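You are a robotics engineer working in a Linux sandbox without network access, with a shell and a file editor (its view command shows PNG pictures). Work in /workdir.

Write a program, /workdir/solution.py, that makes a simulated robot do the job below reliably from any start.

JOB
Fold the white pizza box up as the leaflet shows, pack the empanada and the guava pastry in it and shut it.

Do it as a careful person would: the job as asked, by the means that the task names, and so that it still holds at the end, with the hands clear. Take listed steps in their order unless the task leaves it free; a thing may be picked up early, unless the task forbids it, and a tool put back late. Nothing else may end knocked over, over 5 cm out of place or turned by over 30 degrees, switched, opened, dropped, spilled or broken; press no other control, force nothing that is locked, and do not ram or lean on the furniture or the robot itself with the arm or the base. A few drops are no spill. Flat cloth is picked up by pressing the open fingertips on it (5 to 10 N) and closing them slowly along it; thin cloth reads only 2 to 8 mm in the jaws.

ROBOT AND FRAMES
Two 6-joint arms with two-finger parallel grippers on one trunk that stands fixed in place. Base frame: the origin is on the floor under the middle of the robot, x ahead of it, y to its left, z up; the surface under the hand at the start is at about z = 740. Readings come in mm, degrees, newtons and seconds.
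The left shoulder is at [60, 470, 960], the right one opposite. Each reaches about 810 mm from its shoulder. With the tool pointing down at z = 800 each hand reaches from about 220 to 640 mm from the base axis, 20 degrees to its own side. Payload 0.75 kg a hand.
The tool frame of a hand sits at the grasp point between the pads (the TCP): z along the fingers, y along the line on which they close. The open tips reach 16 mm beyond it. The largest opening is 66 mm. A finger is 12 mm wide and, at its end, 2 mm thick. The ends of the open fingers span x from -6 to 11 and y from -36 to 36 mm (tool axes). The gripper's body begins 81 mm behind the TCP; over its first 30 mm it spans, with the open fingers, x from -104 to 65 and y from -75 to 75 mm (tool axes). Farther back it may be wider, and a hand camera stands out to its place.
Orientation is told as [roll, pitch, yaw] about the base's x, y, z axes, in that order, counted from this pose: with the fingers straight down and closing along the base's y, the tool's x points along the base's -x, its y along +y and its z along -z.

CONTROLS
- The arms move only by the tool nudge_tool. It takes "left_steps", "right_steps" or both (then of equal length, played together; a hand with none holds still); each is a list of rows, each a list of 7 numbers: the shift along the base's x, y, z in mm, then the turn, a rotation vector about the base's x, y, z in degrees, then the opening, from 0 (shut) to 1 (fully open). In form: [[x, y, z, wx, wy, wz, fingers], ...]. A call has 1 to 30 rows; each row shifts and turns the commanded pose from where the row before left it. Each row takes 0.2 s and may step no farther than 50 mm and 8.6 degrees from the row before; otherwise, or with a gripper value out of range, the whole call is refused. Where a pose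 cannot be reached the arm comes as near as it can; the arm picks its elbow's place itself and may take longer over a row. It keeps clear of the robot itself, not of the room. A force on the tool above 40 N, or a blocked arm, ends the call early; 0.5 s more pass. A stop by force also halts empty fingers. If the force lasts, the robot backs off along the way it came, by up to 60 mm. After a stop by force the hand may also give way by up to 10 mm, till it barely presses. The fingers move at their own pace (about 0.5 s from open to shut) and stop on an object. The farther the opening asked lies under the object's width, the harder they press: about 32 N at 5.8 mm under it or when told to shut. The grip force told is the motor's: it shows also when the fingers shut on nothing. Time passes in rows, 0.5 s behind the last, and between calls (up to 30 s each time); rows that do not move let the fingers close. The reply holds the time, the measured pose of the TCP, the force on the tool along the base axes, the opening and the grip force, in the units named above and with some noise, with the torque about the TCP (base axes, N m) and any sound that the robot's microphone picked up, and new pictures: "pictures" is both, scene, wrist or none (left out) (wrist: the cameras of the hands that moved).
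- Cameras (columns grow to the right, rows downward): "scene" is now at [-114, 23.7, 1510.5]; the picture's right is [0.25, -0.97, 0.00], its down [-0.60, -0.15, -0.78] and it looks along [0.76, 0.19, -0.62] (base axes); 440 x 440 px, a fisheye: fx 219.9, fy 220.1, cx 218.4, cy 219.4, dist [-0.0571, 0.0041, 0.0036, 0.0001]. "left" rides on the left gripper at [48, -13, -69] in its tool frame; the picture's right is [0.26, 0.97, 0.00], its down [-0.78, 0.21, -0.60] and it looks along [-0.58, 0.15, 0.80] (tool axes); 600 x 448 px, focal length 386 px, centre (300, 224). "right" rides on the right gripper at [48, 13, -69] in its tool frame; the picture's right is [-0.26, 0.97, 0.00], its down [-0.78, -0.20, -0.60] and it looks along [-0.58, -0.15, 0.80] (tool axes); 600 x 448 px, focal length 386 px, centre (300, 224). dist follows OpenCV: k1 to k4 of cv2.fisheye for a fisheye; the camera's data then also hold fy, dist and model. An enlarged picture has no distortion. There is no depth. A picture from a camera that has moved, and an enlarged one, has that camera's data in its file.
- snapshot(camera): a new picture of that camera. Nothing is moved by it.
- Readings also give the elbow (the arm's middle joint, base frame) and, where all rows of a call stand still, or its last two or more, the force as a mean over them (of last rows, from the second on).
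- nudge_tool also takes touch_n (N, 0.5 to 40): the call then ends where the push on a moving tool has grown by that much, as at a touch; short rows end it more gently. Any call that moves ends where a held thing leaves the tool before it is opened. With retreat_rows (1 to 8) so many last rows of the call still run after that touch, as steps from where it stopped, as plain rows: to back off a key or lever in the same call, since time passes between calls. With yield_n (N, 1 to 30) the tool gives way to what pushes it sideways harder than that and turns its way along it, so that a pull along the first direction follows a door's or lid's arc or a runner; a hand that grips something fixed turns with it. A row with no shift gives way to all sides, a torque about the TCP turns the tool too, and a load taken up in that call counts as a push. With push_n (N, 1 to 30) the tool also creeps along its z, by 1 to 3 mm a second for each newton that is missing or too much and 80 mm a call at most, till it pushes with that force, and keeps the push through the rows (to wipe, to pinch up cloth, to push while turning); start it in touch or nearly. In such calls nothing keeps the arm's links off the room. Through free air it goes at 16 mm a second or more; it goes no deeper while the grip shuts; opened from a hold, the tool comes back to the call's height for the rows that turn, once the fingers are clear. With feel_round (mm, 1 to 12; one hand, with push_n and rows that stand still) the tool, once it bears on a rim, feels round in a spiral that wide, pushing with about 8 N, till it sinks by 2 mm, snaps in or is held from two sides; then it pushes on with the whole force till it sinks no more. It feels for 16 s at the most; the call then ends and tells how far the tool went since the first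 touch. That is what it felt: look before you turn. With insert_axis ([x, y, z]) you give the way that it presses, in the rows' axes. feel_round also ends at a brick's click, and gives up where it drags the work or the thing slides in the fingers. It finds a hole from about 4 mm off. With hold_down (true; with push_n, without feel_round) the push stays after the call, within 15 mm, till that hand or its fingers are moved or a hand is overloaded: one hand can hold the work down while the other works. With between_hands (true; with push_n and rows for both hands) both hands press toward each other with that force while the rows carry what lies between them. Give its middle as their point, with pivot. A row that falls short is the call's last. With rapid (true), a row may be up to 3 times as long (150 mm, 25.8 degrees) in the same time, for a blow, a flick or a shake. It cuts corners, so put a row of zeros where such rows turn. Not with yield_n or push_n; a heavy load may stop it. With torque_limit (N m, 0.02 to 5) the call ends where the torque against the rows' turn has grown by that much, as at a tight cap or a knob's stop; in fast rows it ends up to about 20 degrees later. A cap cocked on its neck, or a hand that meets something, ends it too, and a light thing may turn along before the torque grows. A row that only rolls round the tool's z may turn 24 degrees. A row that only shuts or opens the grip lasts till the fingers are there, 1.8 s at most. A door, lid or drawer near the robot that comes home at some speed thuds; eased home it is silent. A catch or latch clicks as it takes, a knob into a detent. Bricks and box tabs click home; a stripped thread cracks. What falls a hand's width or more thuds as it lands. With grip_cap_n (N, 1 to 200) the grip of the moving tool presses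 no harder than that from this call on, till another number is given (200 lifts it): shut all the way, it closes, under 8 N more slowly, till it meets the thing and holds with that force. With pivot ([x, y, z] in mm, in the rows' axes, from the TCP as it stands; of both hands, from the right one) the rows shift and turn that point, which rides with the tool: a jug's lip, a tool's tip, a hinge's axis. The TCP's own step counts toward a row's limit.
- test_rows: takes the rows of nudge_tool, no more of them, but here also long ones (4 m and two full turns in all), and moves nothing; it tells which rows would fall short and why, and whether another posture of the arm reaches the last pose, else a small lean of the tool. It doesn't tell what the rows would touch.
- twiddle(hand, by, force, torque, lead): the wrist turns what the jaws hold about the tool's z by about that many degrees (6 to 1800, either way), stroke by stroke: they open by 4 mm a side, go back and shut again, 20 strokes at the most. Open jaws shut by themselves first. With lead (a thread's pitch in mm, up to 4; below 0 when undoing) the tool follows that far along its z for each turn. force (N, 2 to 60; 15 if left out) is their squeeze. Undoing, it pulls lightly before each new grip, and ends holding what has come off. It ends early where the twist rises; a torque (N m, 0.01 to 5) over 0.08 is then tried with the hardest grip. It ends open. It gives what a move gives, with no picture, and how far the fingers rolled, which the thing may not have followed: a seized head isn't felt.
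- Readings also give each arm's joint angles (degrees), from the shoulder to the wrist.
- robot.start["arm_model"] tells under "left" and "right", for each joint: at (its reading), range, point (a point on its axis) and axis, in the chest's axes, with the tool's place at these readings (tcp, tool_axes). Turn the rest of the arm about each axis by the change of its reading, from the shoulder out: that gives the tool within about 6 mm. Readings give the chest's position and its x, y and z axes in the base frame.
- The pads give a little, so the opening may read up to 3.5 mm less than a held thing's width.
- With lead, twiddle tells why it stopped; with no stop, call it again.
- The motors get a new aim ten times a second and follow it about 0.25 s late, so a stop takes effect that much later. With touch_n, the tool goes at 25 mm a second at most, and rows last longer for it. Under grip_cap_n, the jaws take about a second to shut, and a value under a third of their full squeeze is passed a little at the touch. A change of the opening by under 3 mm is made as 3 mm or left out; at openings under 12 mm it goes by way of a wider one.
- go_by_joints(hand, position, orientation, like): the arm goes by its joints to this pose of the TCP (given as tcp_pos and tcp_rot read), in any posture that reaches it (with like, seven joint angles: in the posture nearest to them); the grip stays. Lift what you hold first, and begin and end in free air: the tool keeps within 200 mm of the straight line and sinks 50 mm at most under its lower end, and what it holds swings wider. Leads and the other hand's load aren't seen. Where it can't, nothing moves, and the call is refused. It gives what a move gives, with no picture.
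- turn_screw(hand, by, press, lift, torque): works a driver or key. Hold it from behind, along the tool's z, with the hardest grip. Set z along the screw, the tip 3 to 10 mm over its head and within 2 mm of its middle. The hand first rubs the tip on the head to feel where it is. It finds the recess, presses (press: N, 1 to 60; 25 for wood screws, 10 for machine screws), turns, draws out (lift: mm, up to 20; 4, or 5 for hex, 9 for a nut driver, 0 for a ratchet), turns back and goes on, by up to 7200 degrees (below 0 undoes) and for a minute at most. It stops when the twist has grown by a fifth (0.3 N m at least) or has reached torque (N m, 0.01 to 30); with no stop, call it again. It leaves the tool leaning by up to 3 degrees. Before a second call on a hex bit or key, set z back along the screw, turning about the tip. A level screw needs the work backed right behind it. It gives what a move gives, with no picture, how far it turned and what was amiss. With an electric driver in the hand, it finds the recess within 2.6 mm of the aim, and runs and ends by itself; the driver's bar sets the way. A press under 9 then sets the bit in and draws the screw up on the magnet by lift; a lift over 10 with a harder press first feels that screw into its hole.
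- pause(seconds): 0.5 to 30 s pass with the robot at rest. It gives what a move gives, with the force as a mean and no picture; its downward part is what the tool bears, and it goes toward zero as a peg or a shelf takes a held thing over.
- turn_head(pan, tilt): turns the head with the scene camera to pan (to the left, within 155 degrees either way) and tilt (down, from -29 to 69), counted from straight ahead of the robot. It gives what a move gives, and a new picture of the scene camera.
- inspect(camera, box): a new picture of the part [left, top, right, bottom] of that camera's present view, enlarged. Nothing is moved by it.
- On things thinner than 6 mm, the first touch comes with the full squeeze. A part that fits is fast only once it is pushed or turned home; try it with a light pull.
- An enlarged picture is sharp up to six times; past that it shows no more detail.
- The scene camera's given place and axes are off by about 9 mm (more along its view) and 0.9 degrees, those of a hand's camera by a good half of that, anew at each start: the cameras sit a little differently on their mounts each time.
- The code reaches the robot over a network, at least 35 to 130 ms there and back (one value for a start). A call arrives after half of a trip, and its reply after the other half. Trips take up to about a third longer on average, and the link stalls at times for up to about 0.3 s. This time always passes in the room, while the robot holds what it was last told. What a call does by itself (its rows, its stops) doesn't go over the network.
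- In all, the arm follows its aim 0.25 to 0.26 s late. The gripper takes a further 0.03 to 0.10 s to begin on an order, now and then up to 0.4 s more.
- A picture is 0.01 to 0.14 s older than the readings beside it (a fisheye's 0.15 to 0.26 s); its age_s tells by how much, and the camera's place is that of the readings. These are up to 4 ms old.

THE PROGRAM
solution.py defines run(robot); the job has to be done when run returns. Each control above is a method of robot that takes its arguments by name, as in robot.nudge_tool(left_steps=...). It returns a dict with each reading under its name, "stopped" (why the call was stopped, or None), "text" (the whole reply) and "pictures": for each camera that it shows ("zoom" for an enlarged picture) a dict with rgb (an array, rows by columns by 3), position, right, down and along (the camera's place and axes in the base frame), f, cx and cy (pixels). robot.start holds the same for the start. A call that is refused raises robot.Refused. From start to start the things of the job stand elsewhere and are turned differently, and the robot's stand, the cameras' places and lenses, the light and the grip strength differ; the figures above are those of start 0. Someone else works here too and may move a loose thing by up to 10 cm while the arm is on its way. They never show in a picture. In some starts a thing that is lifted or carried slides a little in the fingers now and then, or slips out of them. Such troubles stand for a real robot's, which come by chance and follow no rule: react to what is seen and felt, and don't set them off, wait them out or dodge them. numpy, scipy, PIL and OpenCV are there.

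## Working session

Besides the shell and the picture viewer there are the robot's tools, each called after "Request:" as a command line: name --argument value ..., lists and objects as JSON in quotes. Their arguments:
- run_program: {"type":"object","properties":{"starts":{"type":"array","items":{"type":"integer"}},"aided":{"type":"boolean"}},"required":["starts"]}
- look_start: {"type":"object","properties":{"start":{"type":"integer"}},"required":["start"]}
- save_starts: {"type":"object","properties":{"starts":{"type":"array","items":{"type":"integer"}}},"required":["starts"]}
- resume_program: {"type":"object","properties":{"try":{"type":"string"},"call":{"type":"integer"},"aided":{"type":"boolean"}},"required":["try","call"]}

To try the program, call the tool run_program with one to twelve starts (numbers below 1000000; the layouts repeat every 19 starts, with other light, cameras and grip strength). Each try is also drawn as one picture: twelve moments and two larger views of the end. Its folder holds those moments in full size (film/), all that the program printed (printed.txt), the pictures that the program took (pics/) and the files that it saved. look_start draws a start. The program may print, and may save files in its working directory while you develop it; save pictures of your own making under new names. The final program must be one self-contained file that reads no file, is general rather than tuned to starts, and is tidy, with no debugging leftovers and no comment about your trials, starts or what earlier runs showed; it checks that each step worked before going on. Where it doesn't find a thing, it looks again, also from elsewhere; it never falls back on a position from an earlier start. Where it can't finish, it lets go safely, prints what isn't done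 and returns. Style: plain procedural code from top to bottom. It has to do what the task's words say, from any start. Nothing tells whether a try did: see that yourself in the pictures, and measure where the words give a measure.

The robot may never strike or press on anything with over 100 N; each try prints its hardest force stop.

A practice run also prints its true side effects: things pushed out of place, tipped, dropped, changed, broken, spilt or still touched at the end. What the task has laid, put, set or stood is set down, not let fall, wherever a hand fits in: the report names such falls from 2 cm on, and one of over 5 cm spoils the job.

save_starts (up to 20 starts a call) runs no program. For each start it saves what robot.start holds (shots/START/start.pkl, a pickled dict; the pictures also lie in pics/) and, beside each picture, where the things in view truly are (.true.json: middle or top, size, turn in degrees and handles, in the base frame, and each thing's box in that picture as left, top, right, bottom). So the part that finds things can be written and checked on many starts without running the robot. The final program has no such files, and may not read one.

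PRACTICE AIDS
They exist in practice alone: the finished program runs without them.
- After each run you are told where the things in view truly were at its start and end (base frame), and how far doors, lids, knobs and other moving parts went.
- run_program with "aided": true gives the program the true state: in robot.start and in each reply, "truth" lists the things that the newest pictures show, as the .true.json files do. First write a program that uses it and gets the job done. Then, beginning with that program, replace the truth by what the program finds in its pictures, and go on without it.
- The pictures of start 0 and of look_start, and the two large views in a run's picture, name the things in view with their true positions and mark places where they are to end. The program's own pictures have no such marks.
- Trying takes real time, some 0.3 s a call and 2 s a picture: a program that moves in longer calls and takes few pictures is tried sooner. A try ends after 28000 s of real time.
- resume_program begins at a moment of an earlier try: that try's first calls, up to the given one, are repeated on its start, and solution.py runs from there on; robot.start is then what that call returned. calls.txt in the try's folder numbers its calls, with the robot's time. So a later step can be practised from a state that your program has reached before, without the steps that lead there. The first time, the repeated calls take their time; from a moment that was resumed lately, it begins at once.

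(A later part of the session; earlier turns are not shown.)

```bash
cd /workdir/dev; ls -la; wc -l *.py; cat core.py
```

```text
total 3216
drwxr-xr-x 2 agent agent    4096 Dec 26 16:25 .
drwxr-xr-x 8 agent agent    4096 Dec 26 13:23 ..
-rw-r--r-- 1 agent agent    1955 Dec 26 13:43 a1.py
-rw-r--r-- 1 agent agent     261 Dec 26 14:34 a10.py
-rw-r--r-- 1 agent agent     484 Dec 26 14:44 a11.py
-rw-r--r-- 1 agent agent    1310 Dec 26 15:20 a12.py
-rw-r--r-- 1 agent agent     848 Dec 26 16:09 a13.py
-rw-r--r-- 1 agent agent    1723 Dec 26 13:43 a2.py
-rw-r--r-- 1 agent agent    3757 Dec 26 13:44 a3.py
-rw-r--r-- 1 agent agent    1764 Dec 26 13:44 a4.py
-rw-r--r-- 1 agent agent    1551 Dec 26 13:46 a5.py
-rw-r--r-- 1 agent agent    2291 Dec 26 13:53 a6.py
-rw-r--r-- 1 agent agent    1739 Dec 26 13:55 a7.py
-rw-r--r-- 1 agent agent    1301 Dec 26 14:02 a8.py
-rw-r--r-- 1 agent agent    1247 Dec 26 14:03 a9.py
-rw-r--r-- 1 agent agent    1677 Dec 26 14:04 cal.py
-rw-r--r-- 1 agent agent   10065 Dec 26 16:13 core.py
-rw-r--r-- 1 agent agent    3171 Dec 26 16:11 dry.py
-rw-r--r-- 1 agent agent     996 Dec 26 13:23 e1.py
-rw-r--r-- 1 agent agent     760 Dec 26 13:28 e2.py
-rw-r--r-- 1 agent agent    1551 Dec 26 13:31 e3.py
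-rw-r--r-- 1 agent agent    1120 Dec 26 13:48 e4.py
-rw-r--r-- 1 agent agent     777 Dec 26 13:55 e5.py
-rw-r--r-- 1 agent agent     344 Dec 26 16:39 e6.py
-rw-r--r-- 1 agent agent     993 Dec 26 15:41 e7.py
-rw-r--r-- 1 agent agent     221 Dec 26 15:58 e8.py
-rw-r--r-- 1 agent agent 3136207 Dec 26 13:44 fit12.pkl
-rw-r--r-- 1 agent agent    6589 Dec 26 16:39 fold.py
-rw-r--r-- 1 agent agent    1398 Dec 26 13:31 kin.py
-rwxr-xr-x 1 agent agent     143 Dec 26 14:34 l.sh
-rw-r--r-- 1 agent agent    4080 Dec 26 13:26 lib0.py
-rw-r--r-- 1 agent agent     719 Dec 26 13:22 m.py
-rwxr-xr-x 1 agent agent      93 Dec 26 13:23 mk.sh
-rw-r--r-- 1 agent agent    8144 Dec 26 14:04 see.py
-rw-r--r-- 1 agent agent    1672 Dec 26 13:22 viz.py
   31 a1.py
    7 a10.py
   10 a11.py
   23 a12.py
   17 a13.py
   26 a2.py
   57 a3.py
   32 a4.py
   26 a5.py
   45 a6.py
   34 a7.py
   21 a8.py
   24 a9.py
   25 cal.py
  180 core.py
   48 dry.py
   22 e1.py
   18 e2.py
   29 e3.py
   21 e4.py
   16 e5.py
   12 e6.py
   21 e7.py
    7 e8.py
  101 fold.py
   27 kin.py
   77 lib0.py
   10 m.py
  129 see.py
   34 viz.py
 1130 total
import pickle
import numpy as np
import cv2
from scipy.ndimage import map_coordinates
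from scipy.optimize import least_squares
from scipy.spatial.transform import Rotation
np.set_printoptions(precision=1,suppress=True,linewidth=200)
def log(*a):
    with open('log.txt','a') as f: f.write(' '.join(map(str,a))+'\n')
SIDE={'left':-1.,'right':1.}
DOWN=np.diag([-1.,1,-1])
def rv(v): return Rotation.from_rotvec(np.asarray(v,float),degrees=True).as_matrix()
def to_rv(M): return Rotation.from_matrix(M).as_rotvec(degrees=True)
def rz(a):
    c,s=np.cos(np.radians(a)),np.sin(np.radians(a)); return np.array([[c,-s,0],[s,c,0],[0,0,1]])
def ry(a):
    c,s=np.cos(np.radians(a)),np.sin(np.radians(a)); return np.array([[c,0,s],[0,1,0],[-s,0,c]])
def rx(a):
    c,s=np.cos(np.radians(a)),np.sin(np.radians(a)); return np.array([[1,0,0],[0,c,-s],[0,s,c]])
def chain(h,q):
    s=SIDE[h]; p0=np.array([60,-470*s,960.])
    A=rz(s*q[0]); B=A@ry(q[1]); p1=p0+B@[60,0,300]
    C=B@ry(q[2]); p2=p1+300*C[:,2]
    D=C@rz(s*q[3]); R=D@ry(q[4])@rz(s*q[5])
    return [p0,p0,p1,p2,p2,p2],[s*A[:,2],A[:,1],A[:,1],s*C[:,2],D[:,1],s*R[:,2]],p2+200*R[:,2],R
def fk(h,q): return chain(h,q)[2:]
def jac(h,q):
    P,A,p,R=chain(h,q)
    return np.array([np.r_[np.cross(a,p-o),a] for o,a in zip(P,A)]).T
def reach(h,p,R): return np.linalg.norm(p-200*R[:,2]-[60,-470*SIDE[h],960])
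def ik(h,p,R):
    s=SIDE[h]; w=p-200*R[:,2]-[60,-470*s,960]
    r=np.hypot(w[0],w[1]); d=min(np.linalg.norm(w),605.9); L=np.hypot(60,300)
    q1=np.degrees(np.arctan2(w[1],w[0]))
    q2=np.degrees(np.arctan2(r,w[2])-np.arccos((L*L+d*d-9e4)/(2*L*d)))-11.3099
    q3=191.3099-np.degrees(np.arccos((L*L+9e4-d*d)/(600*L)))
    M=(rz(q1)@ry(q2+q3)).T@R
    return np.array([s*q1,q2,q3,*np.degrees([s*np.arctan2(M[1,2],M[0,2]),np.arccos(np.clip(M[2,2],-1,1)),s*np.arctan2(M[2,1],-M[2,0])])])
DRY=None
class S: pass
class Arm: pass
STIFF=np.array([170,210,450,75,190,17])*1e3
def lag(h,q,dirn):
    lever=jac(h,q)[2]
    return lever*[0,.00165,.0012,.002,.002,0]-[0,.5,0,0,0,0]+(abs(lever)*[0,.0011,0,0,0,0]+[.18,.63,.42,.25,.3,.22])*dirn
def read_pose(r,h): return np.array(r[h+'_tcp_pos'],float),Rotation.from_euler('xyz',r[h+'_tcp_rot'],degrees=True).as_matrix()@DOWN
def call(name,**kw):
    r=getattr(S.robot,name)(**kw); S.n+=1
    if 'left_tcp_pos' in r:
        S.r=r
        for h,a in S.arm.items(): a.q=ik(h,*read_pose(r,h))
    return r
def init(robot):
    S.robot=robot; S.r=robot.start; S.n=0; S.arm={h:Arm() for h in SIDE}
    for h,a in S.arm.items():
        a.q=ik(h,*read_pose(S.r,h)); a.off=np.zeros(6); a.trim=np.zeros(6); a.dirn=np.zeros(6); a.grip=1.; a.push=np.zeros(3)
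def save(name=None):
    pickle.dump({k:(v if k!='arm' else {h:vars(a) for h,a in v.items()}) for k,v in vars(S).items() if not k.startswith('_') and k not in('robot','r')},open(f'st_{S.n}.pkl','wb'))
def restore(robot,run,n=None):
    import glob
    S.robot=robot; S.r=robot.start
    path=run if n is None else glob.glob(f'/workdir/runs/{run}_*/st_{n}.pkl')[0]
    for k,v in pickle.load(open(path,'rb')).items():
        if k=='arm':
            S.arm={h:Arm() for h in v}
            for h in v: vars(S.arm[h]).update(v[h])
        else: setattr(S,k,v)
def pose(h): return fk(h,S.arm[h].q+S.arm[h].off)
def jump(h,p,R):
    a=S.arm[h]; a.cmd=fk(h,ik(h,np.array(p,float),R)-a.off); a.goal=(np.array(p,float),R); a.push=np.zeros(3)
    r=call('go_by_joints',hand=h,position=[float(x) for x in a.cmd[0]],orientation=[float(x) for x in Rotation.from_matrix(a.cmd[1]@DOWN).as_euler('xyz',degrees=True)],like=[float(x) for x in np.insert(ik(h,*a.cmd),2,0)])
    show('jump',[h])
def show(tag,hs):
    for h in hs:
        a=S.arm[h]; p,R=pose(h); t=p+R@a.tip if hasattr(a,'tip') else p; g=a.goal[0]+a.goal[1]@a.tip if hasattr(a,'tip') else a.goal[0]
        f=lambda x,k=1:','.join('%.*f'%(k,y) for y in x)
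        log(S.n,tag,h[0],'at',f(S.B.T@(t-S.c)),'err',f(S.B.T@(t-g)),'F',f(S.B.T@np.array(S.r[h+'_wrist_force']),0),'w%.0f'%S.r[h+'_grip_width'],'r%.0f'%reach(h,p,R),'STOP' if S.r['stopped'] else '')
def loaded(h,p,R,push):
    q=ik(h,p,R); return q+np.degrees(jac(h,q).T@np.r_[push,np.cross(R@S.arm[h].tip,push)]/STIFF)
def tip(h):
    p,R=pose(h); return S.B.T@(p+R@S.arm[h].tip-S.c)
def go(tag='',left=None,right=None,step=25,turn=6,n=1,**kw):
    """targets: (tcp position, axes, grip, push offset[, point in the tool that goes straight])"""
    T={h:(t if isinstance(t,list) else [t]) for h,t in(('left',left),('right',right)) if t is not None}
    way={h:[] for h in T}; last={h:(*S.arm[h].goal,S.arm[h].grip,S.arm[h].push) for h in T}
    for i in range(max(len(t) for t in T.values())):
        k=n; nxt={}
        for h,t in T.items():
            p,R,g,push,tp=nxt[h]=t[min(i,len(t)-1)]
            p0,R0=last[h][:2]; S.arm[h].tip=tp
            k=max(k,int(np.ceil(max(np.linalg.norm(p+R@tp-p0-R0@tp)/step,np.linalg.norm(to_rv(R@R0.T))/turn)-1e-6)))
        for h,(p,R,g,push,tp) in nxt.items():
            p0,R0,g0,push0=last[h]; w=to_rv(R@R0.T)
            for f in np.arange(1,k+1)/k:
                Rf=rv(w*f)@R0
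                way[h].append(((p0+R0@tp)*(1-f)+(p+R@tp)*f-Rf@tp,Rf,g,push0*(1-f)+push*f))
            last[h]=(p,R,g,push)
    if DRY: DRY(tag,way)
    rows={}; fast=3 if kw.get('rapid') else 1
    for h,w in way.items():
        a=S.arm[h]; rows[h]=[]; q0=a.q+a.off if not a.push.any() else ik(h,a.goal[0]+.2*a.push,a.goal[1])
        p0=a.goal[0]
        for p,R,g,push in w:
            q,ql=ik(h,p+.2*push,R),loaded(h,p,R,push)
            if push.any() and np.linalg.norm(p-p0)<.01: a.dirn=np.clip((ql-ik(h,p,R))/.3,-1,1)
            else: a.dirn=np.clip(a.dirn*(1 if push.any() else .6)+(q-q0)/.12,-1,1)
            p0,q0,qc=p,q,ql-a.off+lag(h,q,a.dirn)
            pc,Rc=fk(h,qc)
            d,t=pc-a.cmd[0],to_rv(Rc@a.cmd[1].T); f=1/max(1,np.linalg.norm(d)/49.5/fast,np.linalg.norm(t)/8.5/fast)
            rows[h].append([*map(float,d*f),*map(float,t*f),float(g)]); a.cmd=(a.cmd[0]+d*f,rv(t*f)@a.cmd[1])
        a.goal=(p,R); a.grip=g; a.push=push
    pics=kw.pop('pictures','none')
    for h in rows: rows[h]+=[[0,0,0,0,0,0,rows[h][-1][6]]]*kw.get('rest',0)
    kw.pop('rest',0); N=len(rows[h])
    for i in range(0,N,30):
        r=call('nudge_tool',**{h+'_steps':rows[h][i:i+30] for h in rows},pictures=pics if i+30>=N else 'none',**kw)
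        extra=[l for l in r['text'].split('\n') if not l.startswith(('stops so','left_','right_','t:','chest','head','left joints','right joints'))]
        if extra: log('   text:',extra)
        if r['stopped'] or 'now the measured' in r['text'] or 'out of reach' in r['text']:
            for h in rows:
                a=S.arm[h]; a.cmd=fk(h,a.q+lag(h,a.q,0)); a.goal=pose(h); a.push=np.zeros(3); a.lost=True
            break
    if tag: show(tag,T)
    if tag: angles(r)
    save()
    if r['stopped'] and not kw.get('touch_n'): raise Exception('stopped')
    return r
def project(c,P):
    d=np.asarray(P,float)-c['position']
    x,y,z=d@c['right'],d@c['down'],d@c['along']
    if c.get('model')=='fisheye':
        r=np.hypot(x,y)+1e-9; th=np.arctan2(r,z); k=c['dist']
        td=th*(1+k[0]*th**2+k[1]*th**4+k[2]*th**6+k[3]*th**8)
        return np.stack([c['cx']+c['f']*td*x/r,c['cy']+c['fy']*td*y/r],-1)
    z=np.maximum(z,1.)
    return np.stack([c['cx']+c['f']*x/z,c['cy']+c['f']*y/z],-1)
def head(pan,tilt): S.scene=dict(call('turn_head',pan=pan,tilt=tilt)['pictures']['scene'],rgb=None)
def zoom(P,half=36):
    u,v=project(S.scene,P)
    r=call('inspect',camera='scene',box=[int(u-half),int(v-half),int(u+half),int(v+half)])
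    angles(r)
    return r['pictures']['zoom']
def snap(h):
    r=call('snapshot',camera=h); angles(r); return r['pictures'][h]
SHORT={'left side':'LS','right side':'RS','left back ear':'LBE','right back ear':'RBE','left front ear':'LFE','right front ear':'RFE','back wall':'BW','front wall':'FW','wall top':'WT','inner wall':'IW','lid':'LID','lid flap':'FLAP','left lid wing':'LW','right lid wing':'RW'}
def things(r): return {x['name']:x for x in r.get('truth') or []}
def angles(r):
    T=things(r); b=T.get('white pizza box'); old=getattr(S,'ang',{}); new={k:T['white pizza box '+n]['now'] for n,k in SHORT.items() if 'white pizza box '+n in T}
    if b: new['box']=(*map(int,b['centre']),int(b['yaw']),b['tilt'])
    S.ang=dict(old,**new)
    out=[f"{k}={v}".replace(' ','') if k=='box' else f"{k}={v:.{int(abs(v)<10)}f}" for k,v in new.items() if (v!=old.get(k) if k=='box' else abs(v-old.get(k,0))>.6)]
    if out: log('     >',' '.join(out))
def W(u,v,z): return S.c+S.B@np.array([u,v,z],float)
def aim(lean,toward,roll):
    """the fingers lean by `lean` degrees toward the bearing `toward` in the box frame; roll is the hand's yaw before leaning"""
    return S.B@rv(rz(toward)@[0,-lean,0])@rz(roll)@DOWN
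def at(P,R,g=0,side=0,push=(0,0,0),depth=0):
    tp=np.array([3.4,side*33*g,16.-depth])
    return (W(*P)-R@tp,R,g,S.B@np.array(push,float),tp)
def truth_box(off=(-4.8,3.0,.4)):
    r=call('snapshot',camera='scene'); S.scene=dict(r['pictures']['scene'],rgb=None); T=things(r); P,Q=[[0,0]],[T['white pizza box']['centre'][:2]] if 'white pizza box' in T else None
    if Q is None: P,Q=[],[]
    for n,p in(('left side',(-81.5,0)),('right side',(81.5,0)),('front wall',(0,-86.3)),('back wall',(0,86.3))):
        if 'white pizza box '+n in T: P.append(p); Q.append(T['white pizza box '+n]['pivot'][:2])
    P,Q=np.array(P,float)@[1,1j],np.array(Q,float)@[1,1j]
    a=np.angle(((Q-Q.mean())*np.conj(P-P.mean())).sum()); c=Q.mean()-P.mean()*np.exp(1j*a)
    set_box(np.array([c.real,c.imag,np.degrees(a)])+off); log('TRUE',S.box,len(P)); save()
def shots(h='both'):
    zoom(W(0,40,30),50)
    for k in SIDE:
        if h in(k,'both'): snap(k)
    save()
def need(k,lo):
    if not DRY and S.ang.get(k,0)<lo: shots('')
    if not DRY and S.ang.get(k,0)<lo: raise Exception(k+' failed')
def run(robot):
    try: main(robot)
    except Exception as e:
        import traceback; log('CRASH',repr(e),[(f.name,f.lineno) for f in traceback.extract_tb(e.__traceback__)])
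        if DRY: raise
```

```bash
cd /workdir/dev; cat fold.py; echo ------; cat e6.py
```

```text
def tilted(u,v,roll=0): return aim(np.hypot(u,v),np.degrees(np.arctan2(v,u)),roll)
def stick(h): return tilted(10,25) if h=='right' else tilted(3,-16)
def raised(h,z):
    a=S.arm[h]; p,R=a.goal; low=min((p+R@[3.4,k*33*a.grip,16])[2] for k in(-1,1))
    return (p+[0,0,max(0,TABLE+z-low)],R,a.grip,np.zeros(3),a.tip)
def hold(h,u,v,force,over=70,R=None):
    R=stick(h) if R is None else R
    return [raised(h,over),at((u,v,over),R),at((u,v,22),R),at((u,v,7),R)]+[at((u,v,CARD),R,push=(0,0,-force))]*2
def blade(bearing,roll,along):
    d=rz(bearing)[:,0]
    def place(r,z,out=0,up=0,lean=12,g=1,side=1):
        R=aim(lean,bearing+180,roll)
        return at(rz(bearing)@[r,along,z],R,g,side*np.sign(R[:,1]@S.B@d),d*out+[0,0,up])
    return place,d
def braced(h,force):
    a=S.arm[h]; return (*a.goal,a.grip,a.push*[0,0,1]+S.B@force,a.tip)
def scoop(h,place,d,edge,length,f,lean,top=29,kink=0):
    o='left' if h=='right' else 'right'
    for attempt in range(3):
        go('land',step=10,**{h:[place(edge+9,4,lean=6),place(edge+9,.5,0,-3,lean=6)]})
        go('push',n=3,**{h:place(edge,.5,-8,-2,lean=6),o:braced(o,d*.4*f)})
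        edge=tip(h)@d; arc=curve(place,edge-length); give=.4*f
        go('lift',step=length/19,**{h:[arc(a,length-give*min(1,a/12)**.7-kink*(a/top)**2,f,lean=2) for a in np.array([.1,.28,.48,.76,1])*top]})
        ok=DRY or max(S.ang[k] for k in(('FW','WT') if kink else ('LS',) if d[0]<0 else ('RS',)))>10
        go('out',step=10,**{h:[place(edge+7,tip(h)[2]*.8,lean=6),place(edge+9,7,lean=lean if ok else 6)]})
        if ok: break
        f+=2
    go('down',step=10,**{h:place(edge+8,.5,0,-3,lean=lean)})
    go('push',n=3,**{h:place(edge-2,.5,-5,-2,lean=lean)})
    return curve(place,tip(h)@d-length+1)
def curve(place,hinge):
    def arc(a,r,f=0,n=0,**kw):
        t=np.radians(a); return place(hinge+r*np.cos(t),.5+r*np.sin(t),-f*np.cos(t)-n*np.sin(t),n*np.cos(t),**kw)
    return arc
def fold_side(s):
    place,d=blade(90-90*s,-90,8*s)
    go('pre',left=[raised('left',75),place(138,75,lean=6),place(138,20,lean=6)],right=at((5,-110,60),tilted(0,42)),step=35,turn=8)
    go('hold',right=hold('right',5,-42,22,30,tilted(0,42)),step=35)
    arc=scoop('left',place,d,129,47.5,14,20)
    go('lift',left=[arc(a,r,7,2,lean=20) for a,r in((10,46),(20,44.5),(32,43),(45,42))],step=4.5)
    need('RS' if s>0 else 'LS',25)
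    go('over',left=[arc(60,38,2,lean=20),arc(80,36,lean=20)]+flatten(arc),right=braced('right',d*0),step=9,rest=20)
    return place,arc
def flatten(arc): return [arc(a,36,0,n,lean=20,g=.5) for a,n in((100,3),(120,4),(140,6),(155,8),(163,8))]
def repress(s):
    place,d=blade(90-90*s,-90,8*s); arc=curve(place,81.5)
    go('pre',left=[raised('left',75),place(115,75,lean=20,g=.5),arc(50,40,lean=20,g=.5)],right=at((5,-110,60),tilted(0,42)),step=35,turn=8)
    go('hold',right=hold('right',5,-42,14,30,tilted(0,42)),step=35)
    go('over',left=[arc(80,36,lean=20,g=.5)]+flatten(arc),step=9,rest=20)
    go('off',left=[arc(130,36,lean=20,g=.5),arc(100,38,lean=20,g=.5),arc(60,42,g=.5),place(112,70,g=.5)],right=[raised('right',20),at((5,-130,70),tilted(0,42))],step=25)
def carry(place,arc,target):
    go('off',left=[arc(110,38,lean=20,g=.5),arc(70,40,g=.5),arc(35,43,g=.8)],step=25)
    truth_box()
    def grip(z,g): return place(81.5+.05*z,z,lean=3,g=g,side=0)
    go('pinch',left=[grip(21,.8),grip(21,0)],right=[raised('right',20),at((5,-130,70),tilted(0,42))],rest=2)
    start=S.box.copy(); move=np.array(target)-start; way=[grip(22,0)]
    for f in np.linspace(0,1,2+int(abs(move[2])/12))[1:]:
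        set_box(start+f*move); way.append(grip(22,0))
    go('carry',left=way+[grip(21,0)],step=15,turn=4)
    go('let',left=[grip(21,.6)]*2+[grip(70,.6)])
def fold_ear(h,s):
    e=-SIDE[h]; o='left' if h=='right' else 'right'
    R=tilted(15 if s>0 else -5,22 if h=='right' else -20)
    def arc(a,z=45,r=35):
        t=np.radians(a); return at((s*(84-r*np.sin(t)),e*(83.5+r*np.cos(t)),z),R,depth=25)
    back=(56 if s>0 else -60)+(2.4 if o=='left' else 8)
    go('ear',step=35,turn=8,**{h:[raised(h,70),arc(-55,95,46),arc(-55,45,46)],o:hold(o,back,40 if o=='left' else -17,12 if o=='left' else 16)})
    go('ear',step=14,rest=4,**{h:[arc(a) for a in(-25,0,20,50,75)+((93,) if h=='right' else (95,112))]})
    go('off',step=25,**{h:[arc(65),arc(30),arc(25,95)]})
def ray(a): return np.array([-np.cos(np.radians(a)),np.sin(np.radians(a))])
def on_inner(wall,curl,along,out=1.5):
    a=wall+curl
    return [-86.3,1.45]+48.2*ray(wall)+6.5*ray(wall+curl/2)+along*ray(a)+out*ray(a-90)
def raise_front():
    place,d=blade(-90,0,0)
    go('pre',right=[raised('right',75),place(195,75,lean=6),place(195,20,lean=6)],left=hold('left',0,42,16,R=tilted(3,-22)),step=35,turn=8)
    scoop('right',place,d,186,99.7,12,30,34,5)
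    curl_front()
def on_front(wall,along,out=1.5): return [-86.3,1.45]+along*ray(wall)+out*ray(wall-90)
def prong(p,lean,push=(0,0),gap=66,side=-1): return at((0,*p),aim(lean,90,0),gap/66,side,(0,*push))
def curl_front():
    def behind(wall,curl): return prong(on_inner(wall,curl,45)-[0,14] if wall+curl<90 else on_inner(wall,curl,31),3,(5,-1))
    go('curl',right=[prong((-194,3),3),behind(2,20),behind(9,32),behind(13,48),behind(14,62),behind(14,78)],left=braced('left',np.zeros(3)),step=7)
    go('curl',right=[behind(13,100),behind(12,122)],step=7,rest=8)
    go('let',right=[behind(12,90),prong((-178,36),15),prong((-160,4),45),prong((-131,2),45,(3,0))],step=15,turn=8)
    go('up',right=[prong(on_front(w,43,2.5),45,-4*ray(w-90)) for w in(15,30,45,60,75,85)],step=10,rest=3)
def roll_front():
    def poke(wall,curl,force): return prong(on_inner(wall,curl,34,2),30,-force*ray(wall+curl-90),side=1)
    go('round',right=[prong(on_front(60,43),45),prong((-150,45),35),prong((-135,95),30,side=1),prong((-135,70),30,side=1)],step=20)
    go('roll',right=[poke(45,60,0),poke(58,75,2),poke(62,92,4)],step=8)
    go('roll',right=[poke(66,115,7)],step=6)
    def clasp(wall,curl,clear=0,push=(8,-7)):
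        p=on_inner(wall,curl,34); dv,dz=p-on_front(wall,18,1.5+clear)
        return prong(p,max(2,np.degrees(np.arctan2(dz,dv))),push,np.hypot(dv,dz),1)
    go('roll',right=[clasp(66+f*8,115+f*12,14*(1-f),(0,-7)) for f in np.linspace(.25,1,4)],pictures='wrist')
    go('roll',right=[clasp(74+f*9,127+f*20) for f in np.linspace(1/5,1,5)],pictures='wrist')
    go('roll',right=[clasp(83+f*6,147+f*20) for f in np.linspace(1/4,1,4)])
    R=aim(2,90,0)
    go('shut',right=at((0,-83,16),R,0,push=(0,6,-7)),n=2,rest=5,pictures='wrist')
    go('open',right=[at((0,-83,16),R,.5)]*3)
    go('open',right=at((0,-83,75),R,.5))
------
def main(robot):
    restore(robot,'025',24)
    truth_box()
    carry(*fold_side(-1),[345,115,0])
    truth_box()
    repress(1)
    for h,s,k in(('right',1,'RFE'),('right',-1,'LFE'),('left',-1,'LBE'),('left',1,'RBE')):
        fold_ear(h,s); need(k,40)
    truth_box()
    raise_front(); shots('')
    roll_front()
    truth_box(); shots('')
```

```bash
cd /workdir/dev; cat see.py; echo ------; cat cal.py; echo -----; cat dry.py; echo -----; cat mk.sh l.sh m.py; cat e8.py; cat e7.py
```

```text
TABLE=740.
CARD=2.9
HALF=[(61,334.5),(72.5,296),(77.5,295.5),(77.5,288),(116.5,273),(116.5,183),(110,170),(101,156.5),(91,146),(85,141.5),(77.5,140),(77.5,134),(81,134),(81,84),(84.5,84),(84.5,138),(117,138),(127.3,118),(127.3,83.5),(129,83.5),(129,-83),(127.3,-83),(127,-123),(116.5,-142),(84.5,-142),(84.5,-83),(82,-83),(82,-134.5),(78.5,-134.5),(75.5,-186),(61.5,-186),(60,-189),(29,-189),(27.5,-186)]
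OUTLINE=np.array(HALF+[(-u,v) for u,v in HALF[::-1]])
SLOT=np.array([(26.5,-77),(26.5,-81.5),(63,-81.5),(63,-77)])
def rim(poly,step=4.):
    """Points along a polygon's edges, with the normals that point to the card's side."""
    P,N=[],[]
    for a,b in zip(poly,np.roll(poly,-1,0)):
        L=np.linalg.norm(b-a); t=(b-a)/max(L,1e-6)
        for s in np.arange(2.5,L-2,step) if L>8 else []:
            P.append([*(a+t*s),CARD]); N.append([t[1],-t[0],0])
    return np.array(P),np.array(N)
RIM_P,RIM_N=(np.vstack(x) for x in zip(rim(OUTLINE),rim(SLOT),rim(SLOT[::-1]*[-1,1])))
RIM_FINE=(abs(abs(RIM_P[:,0])-83)<3)&(abs(RIM_P[:,1])<139)|(abs(RIM_P[:,0])<65)&(abs(RIM_P[:,1]+79)<5)
def placed(box,P):
    return np.asarray(P,float)@rz(box[2]).T+[box[0],box[1],TABLE]
def shifted(c,p,R):
    """The camera after a turn R about its own place and a shift p."""
    return dict(c,position=c['position']+p,right=R@c['right'],down=R@c['down'],along=R@c['along'])
def carried(c,old,new):
    """The camera after the frame that it rides on went from one pose to another."""
    R=new[1]@old[1].T
    return shifted(c,new[0]+R@(c['position']-old[0])-c['position'],R)
HOME_FRAME=(np.zeros(3),np.eye(3))
def take(h,r=None):
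    r=r or call('snapshot',camera=h)
    c=carried(r['pictures'][h],read_pose(r,h),HOME_FRAME)
    return dict(c,hand=h,q=ik(h,*read_pose(r,h)))
def true_cam(c,off=None,mount=None):
    if 'hand' not in c:
        m=S.head if mount is None else mount
        return shifted(c,m[:3],rv(m[3:]))
    a=S.arm[c['hand']]; m=a.mount if mount is None else mount
    return carried(shifted(c,m[:3],rv(m[3:])),HOME_FRAME,fk(c['hand'],c['q']+(a.off if off is None else off)))
def dark_parts(c):
    v=c['rgb'].max(2)
    m=cv2.morphologyEx((v<.36*np.percentile(v,92)).astype(np.uint8),cv2.MORPH_OPEN,np.ones((11,11)))
    return cv2.dilate(m,np.ones((7,7)))
def prepared(c):
    if 'white' not in c:
        b=cv2.GaussianBlur(c['rgb'][...,2].astype(np.float32),(0,0),.8)
        c['white']=b*200/np.percentile(b,92); c['dark']=dark_parts(c)
    return c
def top_view(c,img,xs,ys,z):
    X,Y=np.meshgrid(xs,ys,indexing='ij'); P=np.stack([X,Y,0*X+z],-1)
    uv=project(c,P).astype(np.float32); h,w=img.shape[:2]
    seen=(uv>2).all(-1)&(uv<[w-3,h-3]).all(-1)&((P-c['position'])@c['along']>20)
    return cv2.remap(img,uv[...,0],uv[...,1],cv2.INTER_LINEAR),seen
def match_blank(c,centre,span,yaws):
    """Best place and yaw of the flat blank's outline in a picture, within span of centre."""
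    s=3.; n=int((span+350)/s); xs=centre[0]+np.arange(-n,n+1)*s; ys=centre[1]+np.arange(-n,n+1)*s
    white,seen=top_view(c,c['white'],xs,ys,TABLE+CARD); dark,_=top_view(c,c['dark'],xs,ys,TABLE+CARD)
    good=cv2.erode((seen&(dark==0)).astype(np.uint8),np.ones((5,5)))
    white=cv2.GaussianBlur(white,(0,0),1.)
    g=np.stack(np.gradient(white),-1)*good[...,None]; m=np.linalg.norm(g,axis=-1,keepdims=True)
    g=cv2.GaussianBlur((g*m/(m*m+25)).astype(np.float32),(0,0),1.5)
    best=(-1e9,); k=int(350/s)
    for yaw in yaws:
        T=np.zeros((2*k+1,2*k+1,2),np.float32); ij=np.round((RIM_P[~RIM_FINE]@rz(yaw).T)[:,:2]/s).astype(int)+k
        np.add.at(T,(ij[:,0],ij[:,1]),(RIM_N[~RIM_FINE]@rz(yaw).T)[:,:2])
        score=cv2.matchTemplate(g,T,cv2.TM_CCORR); i,j=np.unravel_index(score.argmax(),score.shape)
        best=max(best,(float(score[i,j]),xs[i+k],ys[j+k],yaw))
    return np.array(best[1:]),best[0]
def find_edges(c,X,N,T,w,img=None,least=10):
    """For model points X (tangent T, brighter toward N) the nearest edge in the picture, within w pixels."""
    uv=project(c,X); t=project(c,X+T)-uv; n=np.c_[t[:,1],-t[:,0]]/(np.linalg.norm(t,axis=1)[:,None]+1e-9)
    n*=np.where(((project(c,X+N)-uv)*n).sum(1)<0,-1,1)[:,None]
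    s=np.arange(-w-1,w+1.1,.5); Q=uv[:,None]+n[:,None]*s[None,:,None]; at=[Q[...,1],Q[...,0]]
    v=map_coordinates(c['white'] if img is None else img,at,order=1,cval=np.nan)
    bad=np.isnan(v)|(map_coordinates(c['dark'],at,order=0,cval=1)>0 if img is None else False)
    g=np.where(bad[:,4:]|bad[:,:-4],0,v[:,4:]-v[:,:-4]); s=s[2:-2]; i=np.arange(len(g))
    k=np.clip((g*np.exp(-.5*(s/w)**2)).argmax(1),1,len(s)-2)
    seen=~bad[:,len(s)//2+2]&((X-c['position'])@c['along']>30)
    off=s[k]+np.clip(.25*(g[i,k-1]-g[i,k+1])/np.minimum(g[i,k-1]-2*g[i,k]+g[i,k+1],-1e-6),-.5,.5)
    return uv+n*off[:,None],n,seen&(g[i,k]>least),seen
def misfit(c,X,uv,n): return ((project(c,X)-uv)*n).sum(1)
def trace_blank(c,box,wide=True,widths=(24,16,10,6,4,3)):
    """Lays the outline on a picture; gives the edge points that agree with it, and their share of those in view."""
    X=placed(box,RIM_P); N=RIM_N@rz(box[2]).T; T=np.cross(N,[0,0,1]); x=np.zeros(6)
    if wide:
        found,_=match_blank(c,box[:2],60,box[2]+np.arange(-10,10.1,2))
        c=carried(c,(placed(found,[0,0,0]),rz(found[2])),(placed(box,[0,0,0]),rz(box[2])))
    for w in widths:
        uv,n,ok,seen=find_edges(shifted(c,x[:3],rv(x[3:])),X,N,T,w); ok&=~RIM_FINE|(w<7)
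        x=least_squares(lambda y:np.r_[misfit(shifted(c,y[:3],rv(y[3:])),X[ok],uv[ok],n[ok]),y[:3]/20,y[3:]/4],x,loss='cauchy',f_scale=max(.7,w/6),max_nfev=15).x
    ok&=abs(misfit(shifted(c,x[:3],rv(x[3:])),X,uv,n))<1.5
    return (RIM_P[ok],uv[ok],n[ok]),ok.sum()/max(seen.sum(),150)
def finger_edges():
    X,N,T=[],[],[]
    for s in(-1,1):
        a,b=np.array([-1.53,33*s,16]),np.array([8.29,33*s,16])
        for p,d,n in((a,b-a,[0,0,1]),(a,[-10.5,2.8*s,-30],[-1,0,0]),(b+[0,2*s,0],[4.5,9.4*s,-22],[.3,s,.5])):
            for f in np.linspace(.15,.9,12): X.append(p+f*np.array(d)); N.append(n); T.append(np.array(d)/np.linalg.norm(d))
    return np.array(X),np.array(N,float),np.array(T)
def fit_mount(views):
    """How a hand's camera sits on its mount, from the open fingers, which stand still in all its pictures."""
    c=views[0]; X,N,T=finger_edges()
    img=cv2.GaussianBlur(np.mean([v['rgb'].mean(2) for v in views],0).astype(np.float32),(0,0),.8)
    img=np.sqrt(img/np.percentile(img,90))*200; best=None
    for z in(-8,0,8):
        x=np.array([0,0,z,0,0,0.])
        for w in(60,45,30,18,10,5,3):
            uv,n,ok,_=find_edges(shifted(c,x[:3],rv(x[3:])),X,N,T,w,img,8)
            x=least_squares(lambda y:np.r_[misfit(shifted(c,y[:3],rv(y[3:])),X[ok],uv[ok],n[ok]),y[:3]/8,y[3:]/.6*(1+w/4)],x,loss='soft_l1',f_scale=max(.5,w/10)).x
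        good=(ok&(abs(misfit(shifted(c,x[:3],rv(x[3:])),X,uv,n))<1)).mean()
        if best is None or good>best[1]: best=(x,good)
        if good>.9: break
    return best
TYPICAL=np.array([40,22,95,5,62,-20.])
def adjust(views):
    """Joint offsets, camera mounts and the blank's place that explain all traced outlines at once."""
    hands=list(SIDE); X=finger_edges()[0][[0,11,36,47]]
    def unpack(x): return x[:3],x[3:9],{h:(x[9+12*i:15+12*i],x[15+12*i:21+12*i]) for i,h in enumerate(hands)}
    def tips(c,m): return (X-c['position']-m[:3])@rv(m[3:])
    first={v['hand']:v for v in views if 'hand' in v}
    def residuals(x):
        box,head,arms=unpack(x); out=[head[:3]/7,head[3:]/.7]
        for v in views:
            cam=true_cam(v,*arms[v['hand']]) if 'hand' in v else true_cam(v,mount=head)
            P,uv,n=v['edges']; out.append(misfit(cam,placed(box,P),uv,n)*.3)
        for h,(off,m) in arms.items():
            out+=[off/[2,1.5,2,4,3,4.],m[3:]/.35,jac(h,TYPICAL)[:3]@np.radians(off)/4]
            out.append((tips(first[h],m)-tips(first[h],S.arm[h].by_fingers)).ravel()/.25 if h in first else m[:3])
        return np.concatenate(out)
    x=least_squares(residuals,np.r_[S.box,S.head,*[np.r_[S.arm[h].off,S.arm[h].mount] for h in hands]],max_nfev=12)
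    S.box,S.head,arms=unpack(x.x)
    for h in hands: S.arm[h].off,S.arm[h].mount=arms[h]
    return np.sqrt(np.mean(x.fun**2))/.3
------
def upright(lean,toward,roll): return rv(rz(toward)@[0,-lean,0])@rz(roll)@DOWN
def set_box(box):
    S.box=np.array(box,float); S.c=placed(S.box,[0,0,0]); S.B=rz(S.box[2])
def free(p,R,g=1.): return (np.array(p,float),R,g,np.zeros(3),np.zeros(3))
def view_pose(h,P,R,d):
    s=SIDE[h]; p=P-R@(np.array([-.58,-.15*s,.8])*d+[48,13*s,-69]); home=np.array([60,-470*s,0])
    while reach(h,p,R)>555: p=p+5*np.r_[(home-p)[:2],0]/np.linalg.norm((home-p)[:2])
    return free(p,R)
def calibrate():
    set_box([380,90,0]); S.head=np.zeros(6)
    for h,s in SIDE.items(): jump(h,[300,-430*s,1000],rz(50*s)@DOWN)
    head(10,55)
    sc=prepared(zoom([380,70,TABLE],95))
    box,score=match_blank(sc,(380,90),220,np.arange(-60,61,3)); set_box(box)
    sc['edges'],share=trace_blank(sc,S.box); views=[sc]; log('blank',box,score,share)
    for i,(lean,toward,roll,d,v) in enumerate(((5,90,75,330,0),(12,150,35,270,-10),(15,20,110,280,20))):
        r=go(pictures='wrist',step=40,turn=7.5,rest=1,**{h:view_pose(h,W(0,50-s*(70+v),0),upright(lean,toward*s,roll*s),d) for h,s in SIDE.items()})
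        for h,a in S.arm.items():
            v=prepared(take(h,r)); views.append(v)
            if i!=1: a.mount,good=fit_mount([v for v in views if v.get('hand')==h]); a.by_fingers=a.mount; log(h,'mount',a.mount,good)
            v['edges'],v['share']=trace_blank(true_cam(v),S.box,i==0,(24,16,10,6,4,3)); log(h,'%.2f'%v['share'],len(v['edges'][0]))
            a.goal=fk(h,ik(h,*a.goal)-a.off)
        rms=adjust([v for v in views if v.get('share',1)>.7]); set_box(S.box)
        for h,a in S.arm.items(): a.goal=fk(h,ik(h,*a.goal)+a.off); log(h,a.off,a.mount)
        log('rms',rms,S.box,S.head)
-----
"""usage: dry.py [stand_x] ; runs solution.py's dry(robot) with a fake robot and reports reach, joints and clearances"""
import sys,numpy as np,importlib.util,os
from scipy.spatial import cKDTree
os.chdir('/tmp')
spec=importlib.util.spec_from_file_location('sol','/workdir/solution.py'); M=importlib.util.module_from_spec(spec); spec.loader.exec_module(M)
S=M.S; STAND=float(sys.argv[1]) if len(sys.argv)>1 else 515
def box(x,y,z,s=9):
    g=[np.linspace(a,b,max(2,int((b-a)/s)+1)) for a,b in(x,y,z)]
    P=np.stack(np.meshgrid(*g),-1).reshape(-1,3)
    return P[((P==P.min(0))|(P==P.max(0))).any(1)]
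def hand(h,g):
    s=M.SIDE[h]; w=33*g; F=[]
    for k in(-1,1):
        for z,x0,x1,t in((16,-1.5,8.3,2),(5,-5,10,6.5),(-6,-9,13,11),(-20,-14,15,17),(-40,-20,18,26),(-60,-25,20,35),(-80,-28,20,42)):
            F+=[(x,k*(w+y),z) for x in(x0,(x0+x1)/2,x1) for y in(0,t/2,t)]
    return np.vstack([F,box((-32,30),(-60,60),(-106,-81)),box((-24,24),(-75,75),(-104,-81)),box((-104,-58),(-21,21),(-125,-88)),box((-60,-30),(-12,12),(-135,-110)),box((36,65),(13*s-12,13*s+12),(-100,-62)),box((-30,30),(-30,30),(-215,-111),14)])
def cloud(h,p,R,g):
    q=M.ik(h,p,R); P=M.chain(h,q)[0]
    ring=np.vstack([np.eye(3),-np.eye(3)])*28
    arm=(np.linspace(P[2],P[3],12)[:,None]+ring).reshape(-1,3)
    return np.vstack([hand(h,g)@R.T+p,arm]),q
T=[0]
def check(tag,way):
    n=len(next(iter(way.values()))); rep={h:dict(reach=0,plate=999,stand=999,low=999,q=[]) for h in way}; gap=999
    for i in range(n):
        C={}
        for h,a in S.arm.items():
            p,R,g=way[h][i][:3] if h in way else (*a.goal,a.grip)
            C[h],q=cloud(h,p,R,g)
            if h in way:
                r=rep[h]; P=C[h]; r['reach']=max(r['reach'],M.reach(h,p,R)); r['q'].append(q)
                r['plate']=min(r['plate'],np.hypot(np.maximum(P[:,0]-184,0),np.maximum(P[:,2]-833,0)).min())
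                k=P[:,2]<1015; r['stand']=min(r['stand'],(STAND+.3*(P[k,2]-740)-P[k,0]).min() if k.any() else 999)
                r['low']=min(r['low'],P[126:,2].min()-740)
        gap=min(gap,cKDTree(C['left']).query(C['right'])[0].min())
    out=f'{T[0]:5.1f} {tag:7s} n{n:<3d} gap{gap:4.0f}{"!" if gap<15 else " "}'
    for h,r in rep.items():
        q=np.array(r['q']); bad=(abs(np.diff(q,axis=0)).max() if n>1 else 0)>25 or abs(q[:,5]).max()>170 or abs(q[:,3]).max()>170 or q[:,4].max()>125 or q[:,4].min()<12
        out+=f" | {h[0]} r{r['reach']:.0f}{'!' if r['reach']>592 else ''} pl{r['plate']:.0f}{'!' if r['plate']<6 else ''} st{r['stand']:.0f}{'!' if r['stand']<6 else ''} lo{r['low']:.0f} q{np.round(q[-1]).astype(int)}{'!' if bad else ''}"
    if '!' in out or len(sys.argv)>2: print(out)
M.DRY=check; M.log=lambda *a:None; M.save=lambda *a:None; M.show=lambda *a:None; M.angles=lambda r:None
def call(name,**kw):
    S.n+=1
    if name=='nudge_tool': T[0]+=.6+.2*len(kw.get('left_steps') or kw['right_steps'])
    for h,a in S.arm.items(): a.q=M.ik(h,*a.goal)-a.off
    return dict(stopped=None,text='')
M.call=call; S.ang=__import__("collections").defaultdict(lambda:2.5); M.truth_box=lambda *a,**k:None; M.shots=lambda *a:None
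M.run(type('R',(),{'start':{}})); print('time',T[0])
-----
#!/bin/bash
cd /workdir/dev; cat "$@" > ../solution.py; python3 -m py_compile ../solution.py
#!/bin/bash
r=$(ls -d /workdir/runs/${1}* | tail -1); echo $r; cut -c1-260 $r/log.txt | sed -z 's/\n     >/ >/g'; cat $r/printed.txt | tail -8
import sys,glob
sys.path.insert(0,'/workdir/dev')
from viz import *
import argparse
a=argparse.ArgumentParser(); a.add_argument('run',nargs='?',default='last'); a.add_argument('-p',default='*'); a.add_argument('-c',type=int,default=3); a.add_argument('-w',type=int,default=500); a.add_argument('-a',type=int,default=1); a.add_argument('-b',type=int,default=9999); a.add_argument('-s',type=int,default=1)
a=a.parse_args()
run=sorted(glob.glob('/workdir/runs/*'))[-1] if a.run=='last' else sorted(glob.glob('/workdir/runs/'+a.run+'*'))[-1]
fs=[f for f in sorted(glob.glob(run+'/pics/*'+a.p+'*.png')) if a.a<=int(os.path.basename(f).split('_')[0])<=a.b][::a.s]
print(run,len(fs))
montage(fs,'/workdir/pics/m.png',a.c,a.w)
def main(robot):
    import time
    init(robot); t0=time.time()
    b=things(robot.start)['white pizza box']
    calibrate()
    log('EST',S.box,'TRUE',b['centre'],b['yaw'],'t',S.r['t'],'real',t0,time.time())
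    save()
def trial(l0,l1,f,give):
    log('=== lean',l0,l1,'f',f,give)
    truth_box()
    pl,d=blade(180,90,-5); h='left'
    place=lambda *a,lean=l0,**k: pl(*a,lean=lean,**k)
    go('',left=[raised('left',25),place(140,25),place(138,12)],step=35,turn=8)
    go('land',step=10,left=[place(138,4),place(138,.5,0,-3)])
    go('push',n=3,left=place(129,.5,-8,-2))
    edge,z0=tip(h)@d,tip(h)[2]
    arc=curve(place,edge-47.5)
    for a in(4,8,12,16,22,30):
        go('a%d'%a,n=2,left=arc(a,47.5-give*min(1,a/12)**.7,f,0,lean=l1))
        if a>7 and S.ang['LS']<2: break
    go('out',n=2,left=place(140,20))
    return S.ang['LS']>3
def main(robot):
    restore(robot,'025',24)
    go('',left=raised('left',75),right=at((5,-110,60),tilted(0,36)),step=35,turn=8); truth_box()
    go('h',left=[blade(180,90,-5)[0](138,z,lean=6) for z in(75,20)],step=35,turn=8); go('h',right=hold("right",5,-42,22,30,tilted(0,36)),step=35,turn=8)
    for x in((6,3,10,3),(6,2,12,5),(6,0,14,7)):
        if trial(*x): break
```

View /workdir/start0/pics/000_scene.png

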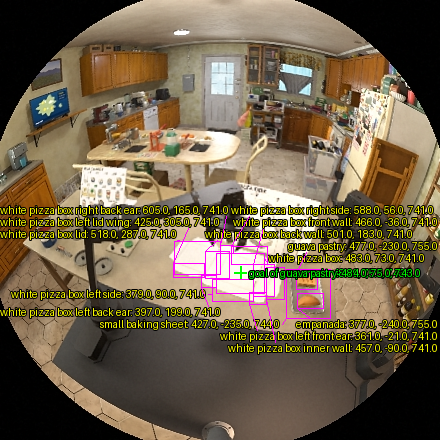

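```bash
cd /workdir/dev; sed -i "s/hold('right',5,-42,22,30/hold('right',5,-48,22,30/; s/hold('right',5,-42,14,30/hold('right',5,-50,14,30/" fold.py; ./mk.sh core.py see.py cal.py fold.py e6.py; python3 dry.py 650
```

```text
 13.6 out     n5   gap  32  | l r390 pl2! st314 lo83 q[ 64  25 120 -37  31   4]
 15.2 down    n1   gap  63  | l r353 pl0! st332 lo77 q[ 63  26 120 -38  30   6]
 16.0 push    n3   gap  55  | l r357 pl4! st322 lo77 q[ 62  26 119 -37  30   4]
 19.8 over    n12  gap  14! | l r392 pl40 st272 lo81 q[ 53  30 111 -32  31 -10] | r r553 pl157 st159 lo25 q[51 61 60 48 35 17]
 29.0 pinch   n6   gap  13! | l r399 pl45 st301 lo98 q[ 52  28 109  -4  41 -35] | r r552 pl157 st162 lo33 q[45 42 84 55 35  4]
 39.2 over    n12  gap   7! | l r566 pl160 st146 lo82 q[ 42  49  71  14  75 -53]
 46.8 off     n9   gap  13! | l r555 pl176 st161 lo99 q[ 39  49  59   8  82 -52] | r r490 pl104 st218 lo42 q[ 47  33 102  67  30  -9]
 58.4 ear     n13  gap  61  | l r426 pl37 st185 lo74 q[ 49  25 124  26  19  26] | r r507 pl5! st206 lo81 q[66 36 97 27 31 45]
 66.6 ear     n10  gap  53  | l r342 pl6! st301 lo84 q[ 45  14 141  53  22  -5] | r r519 pl29 st299 lo54 q[67 50 74  1 29 67]
time 125.00000000000003
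```

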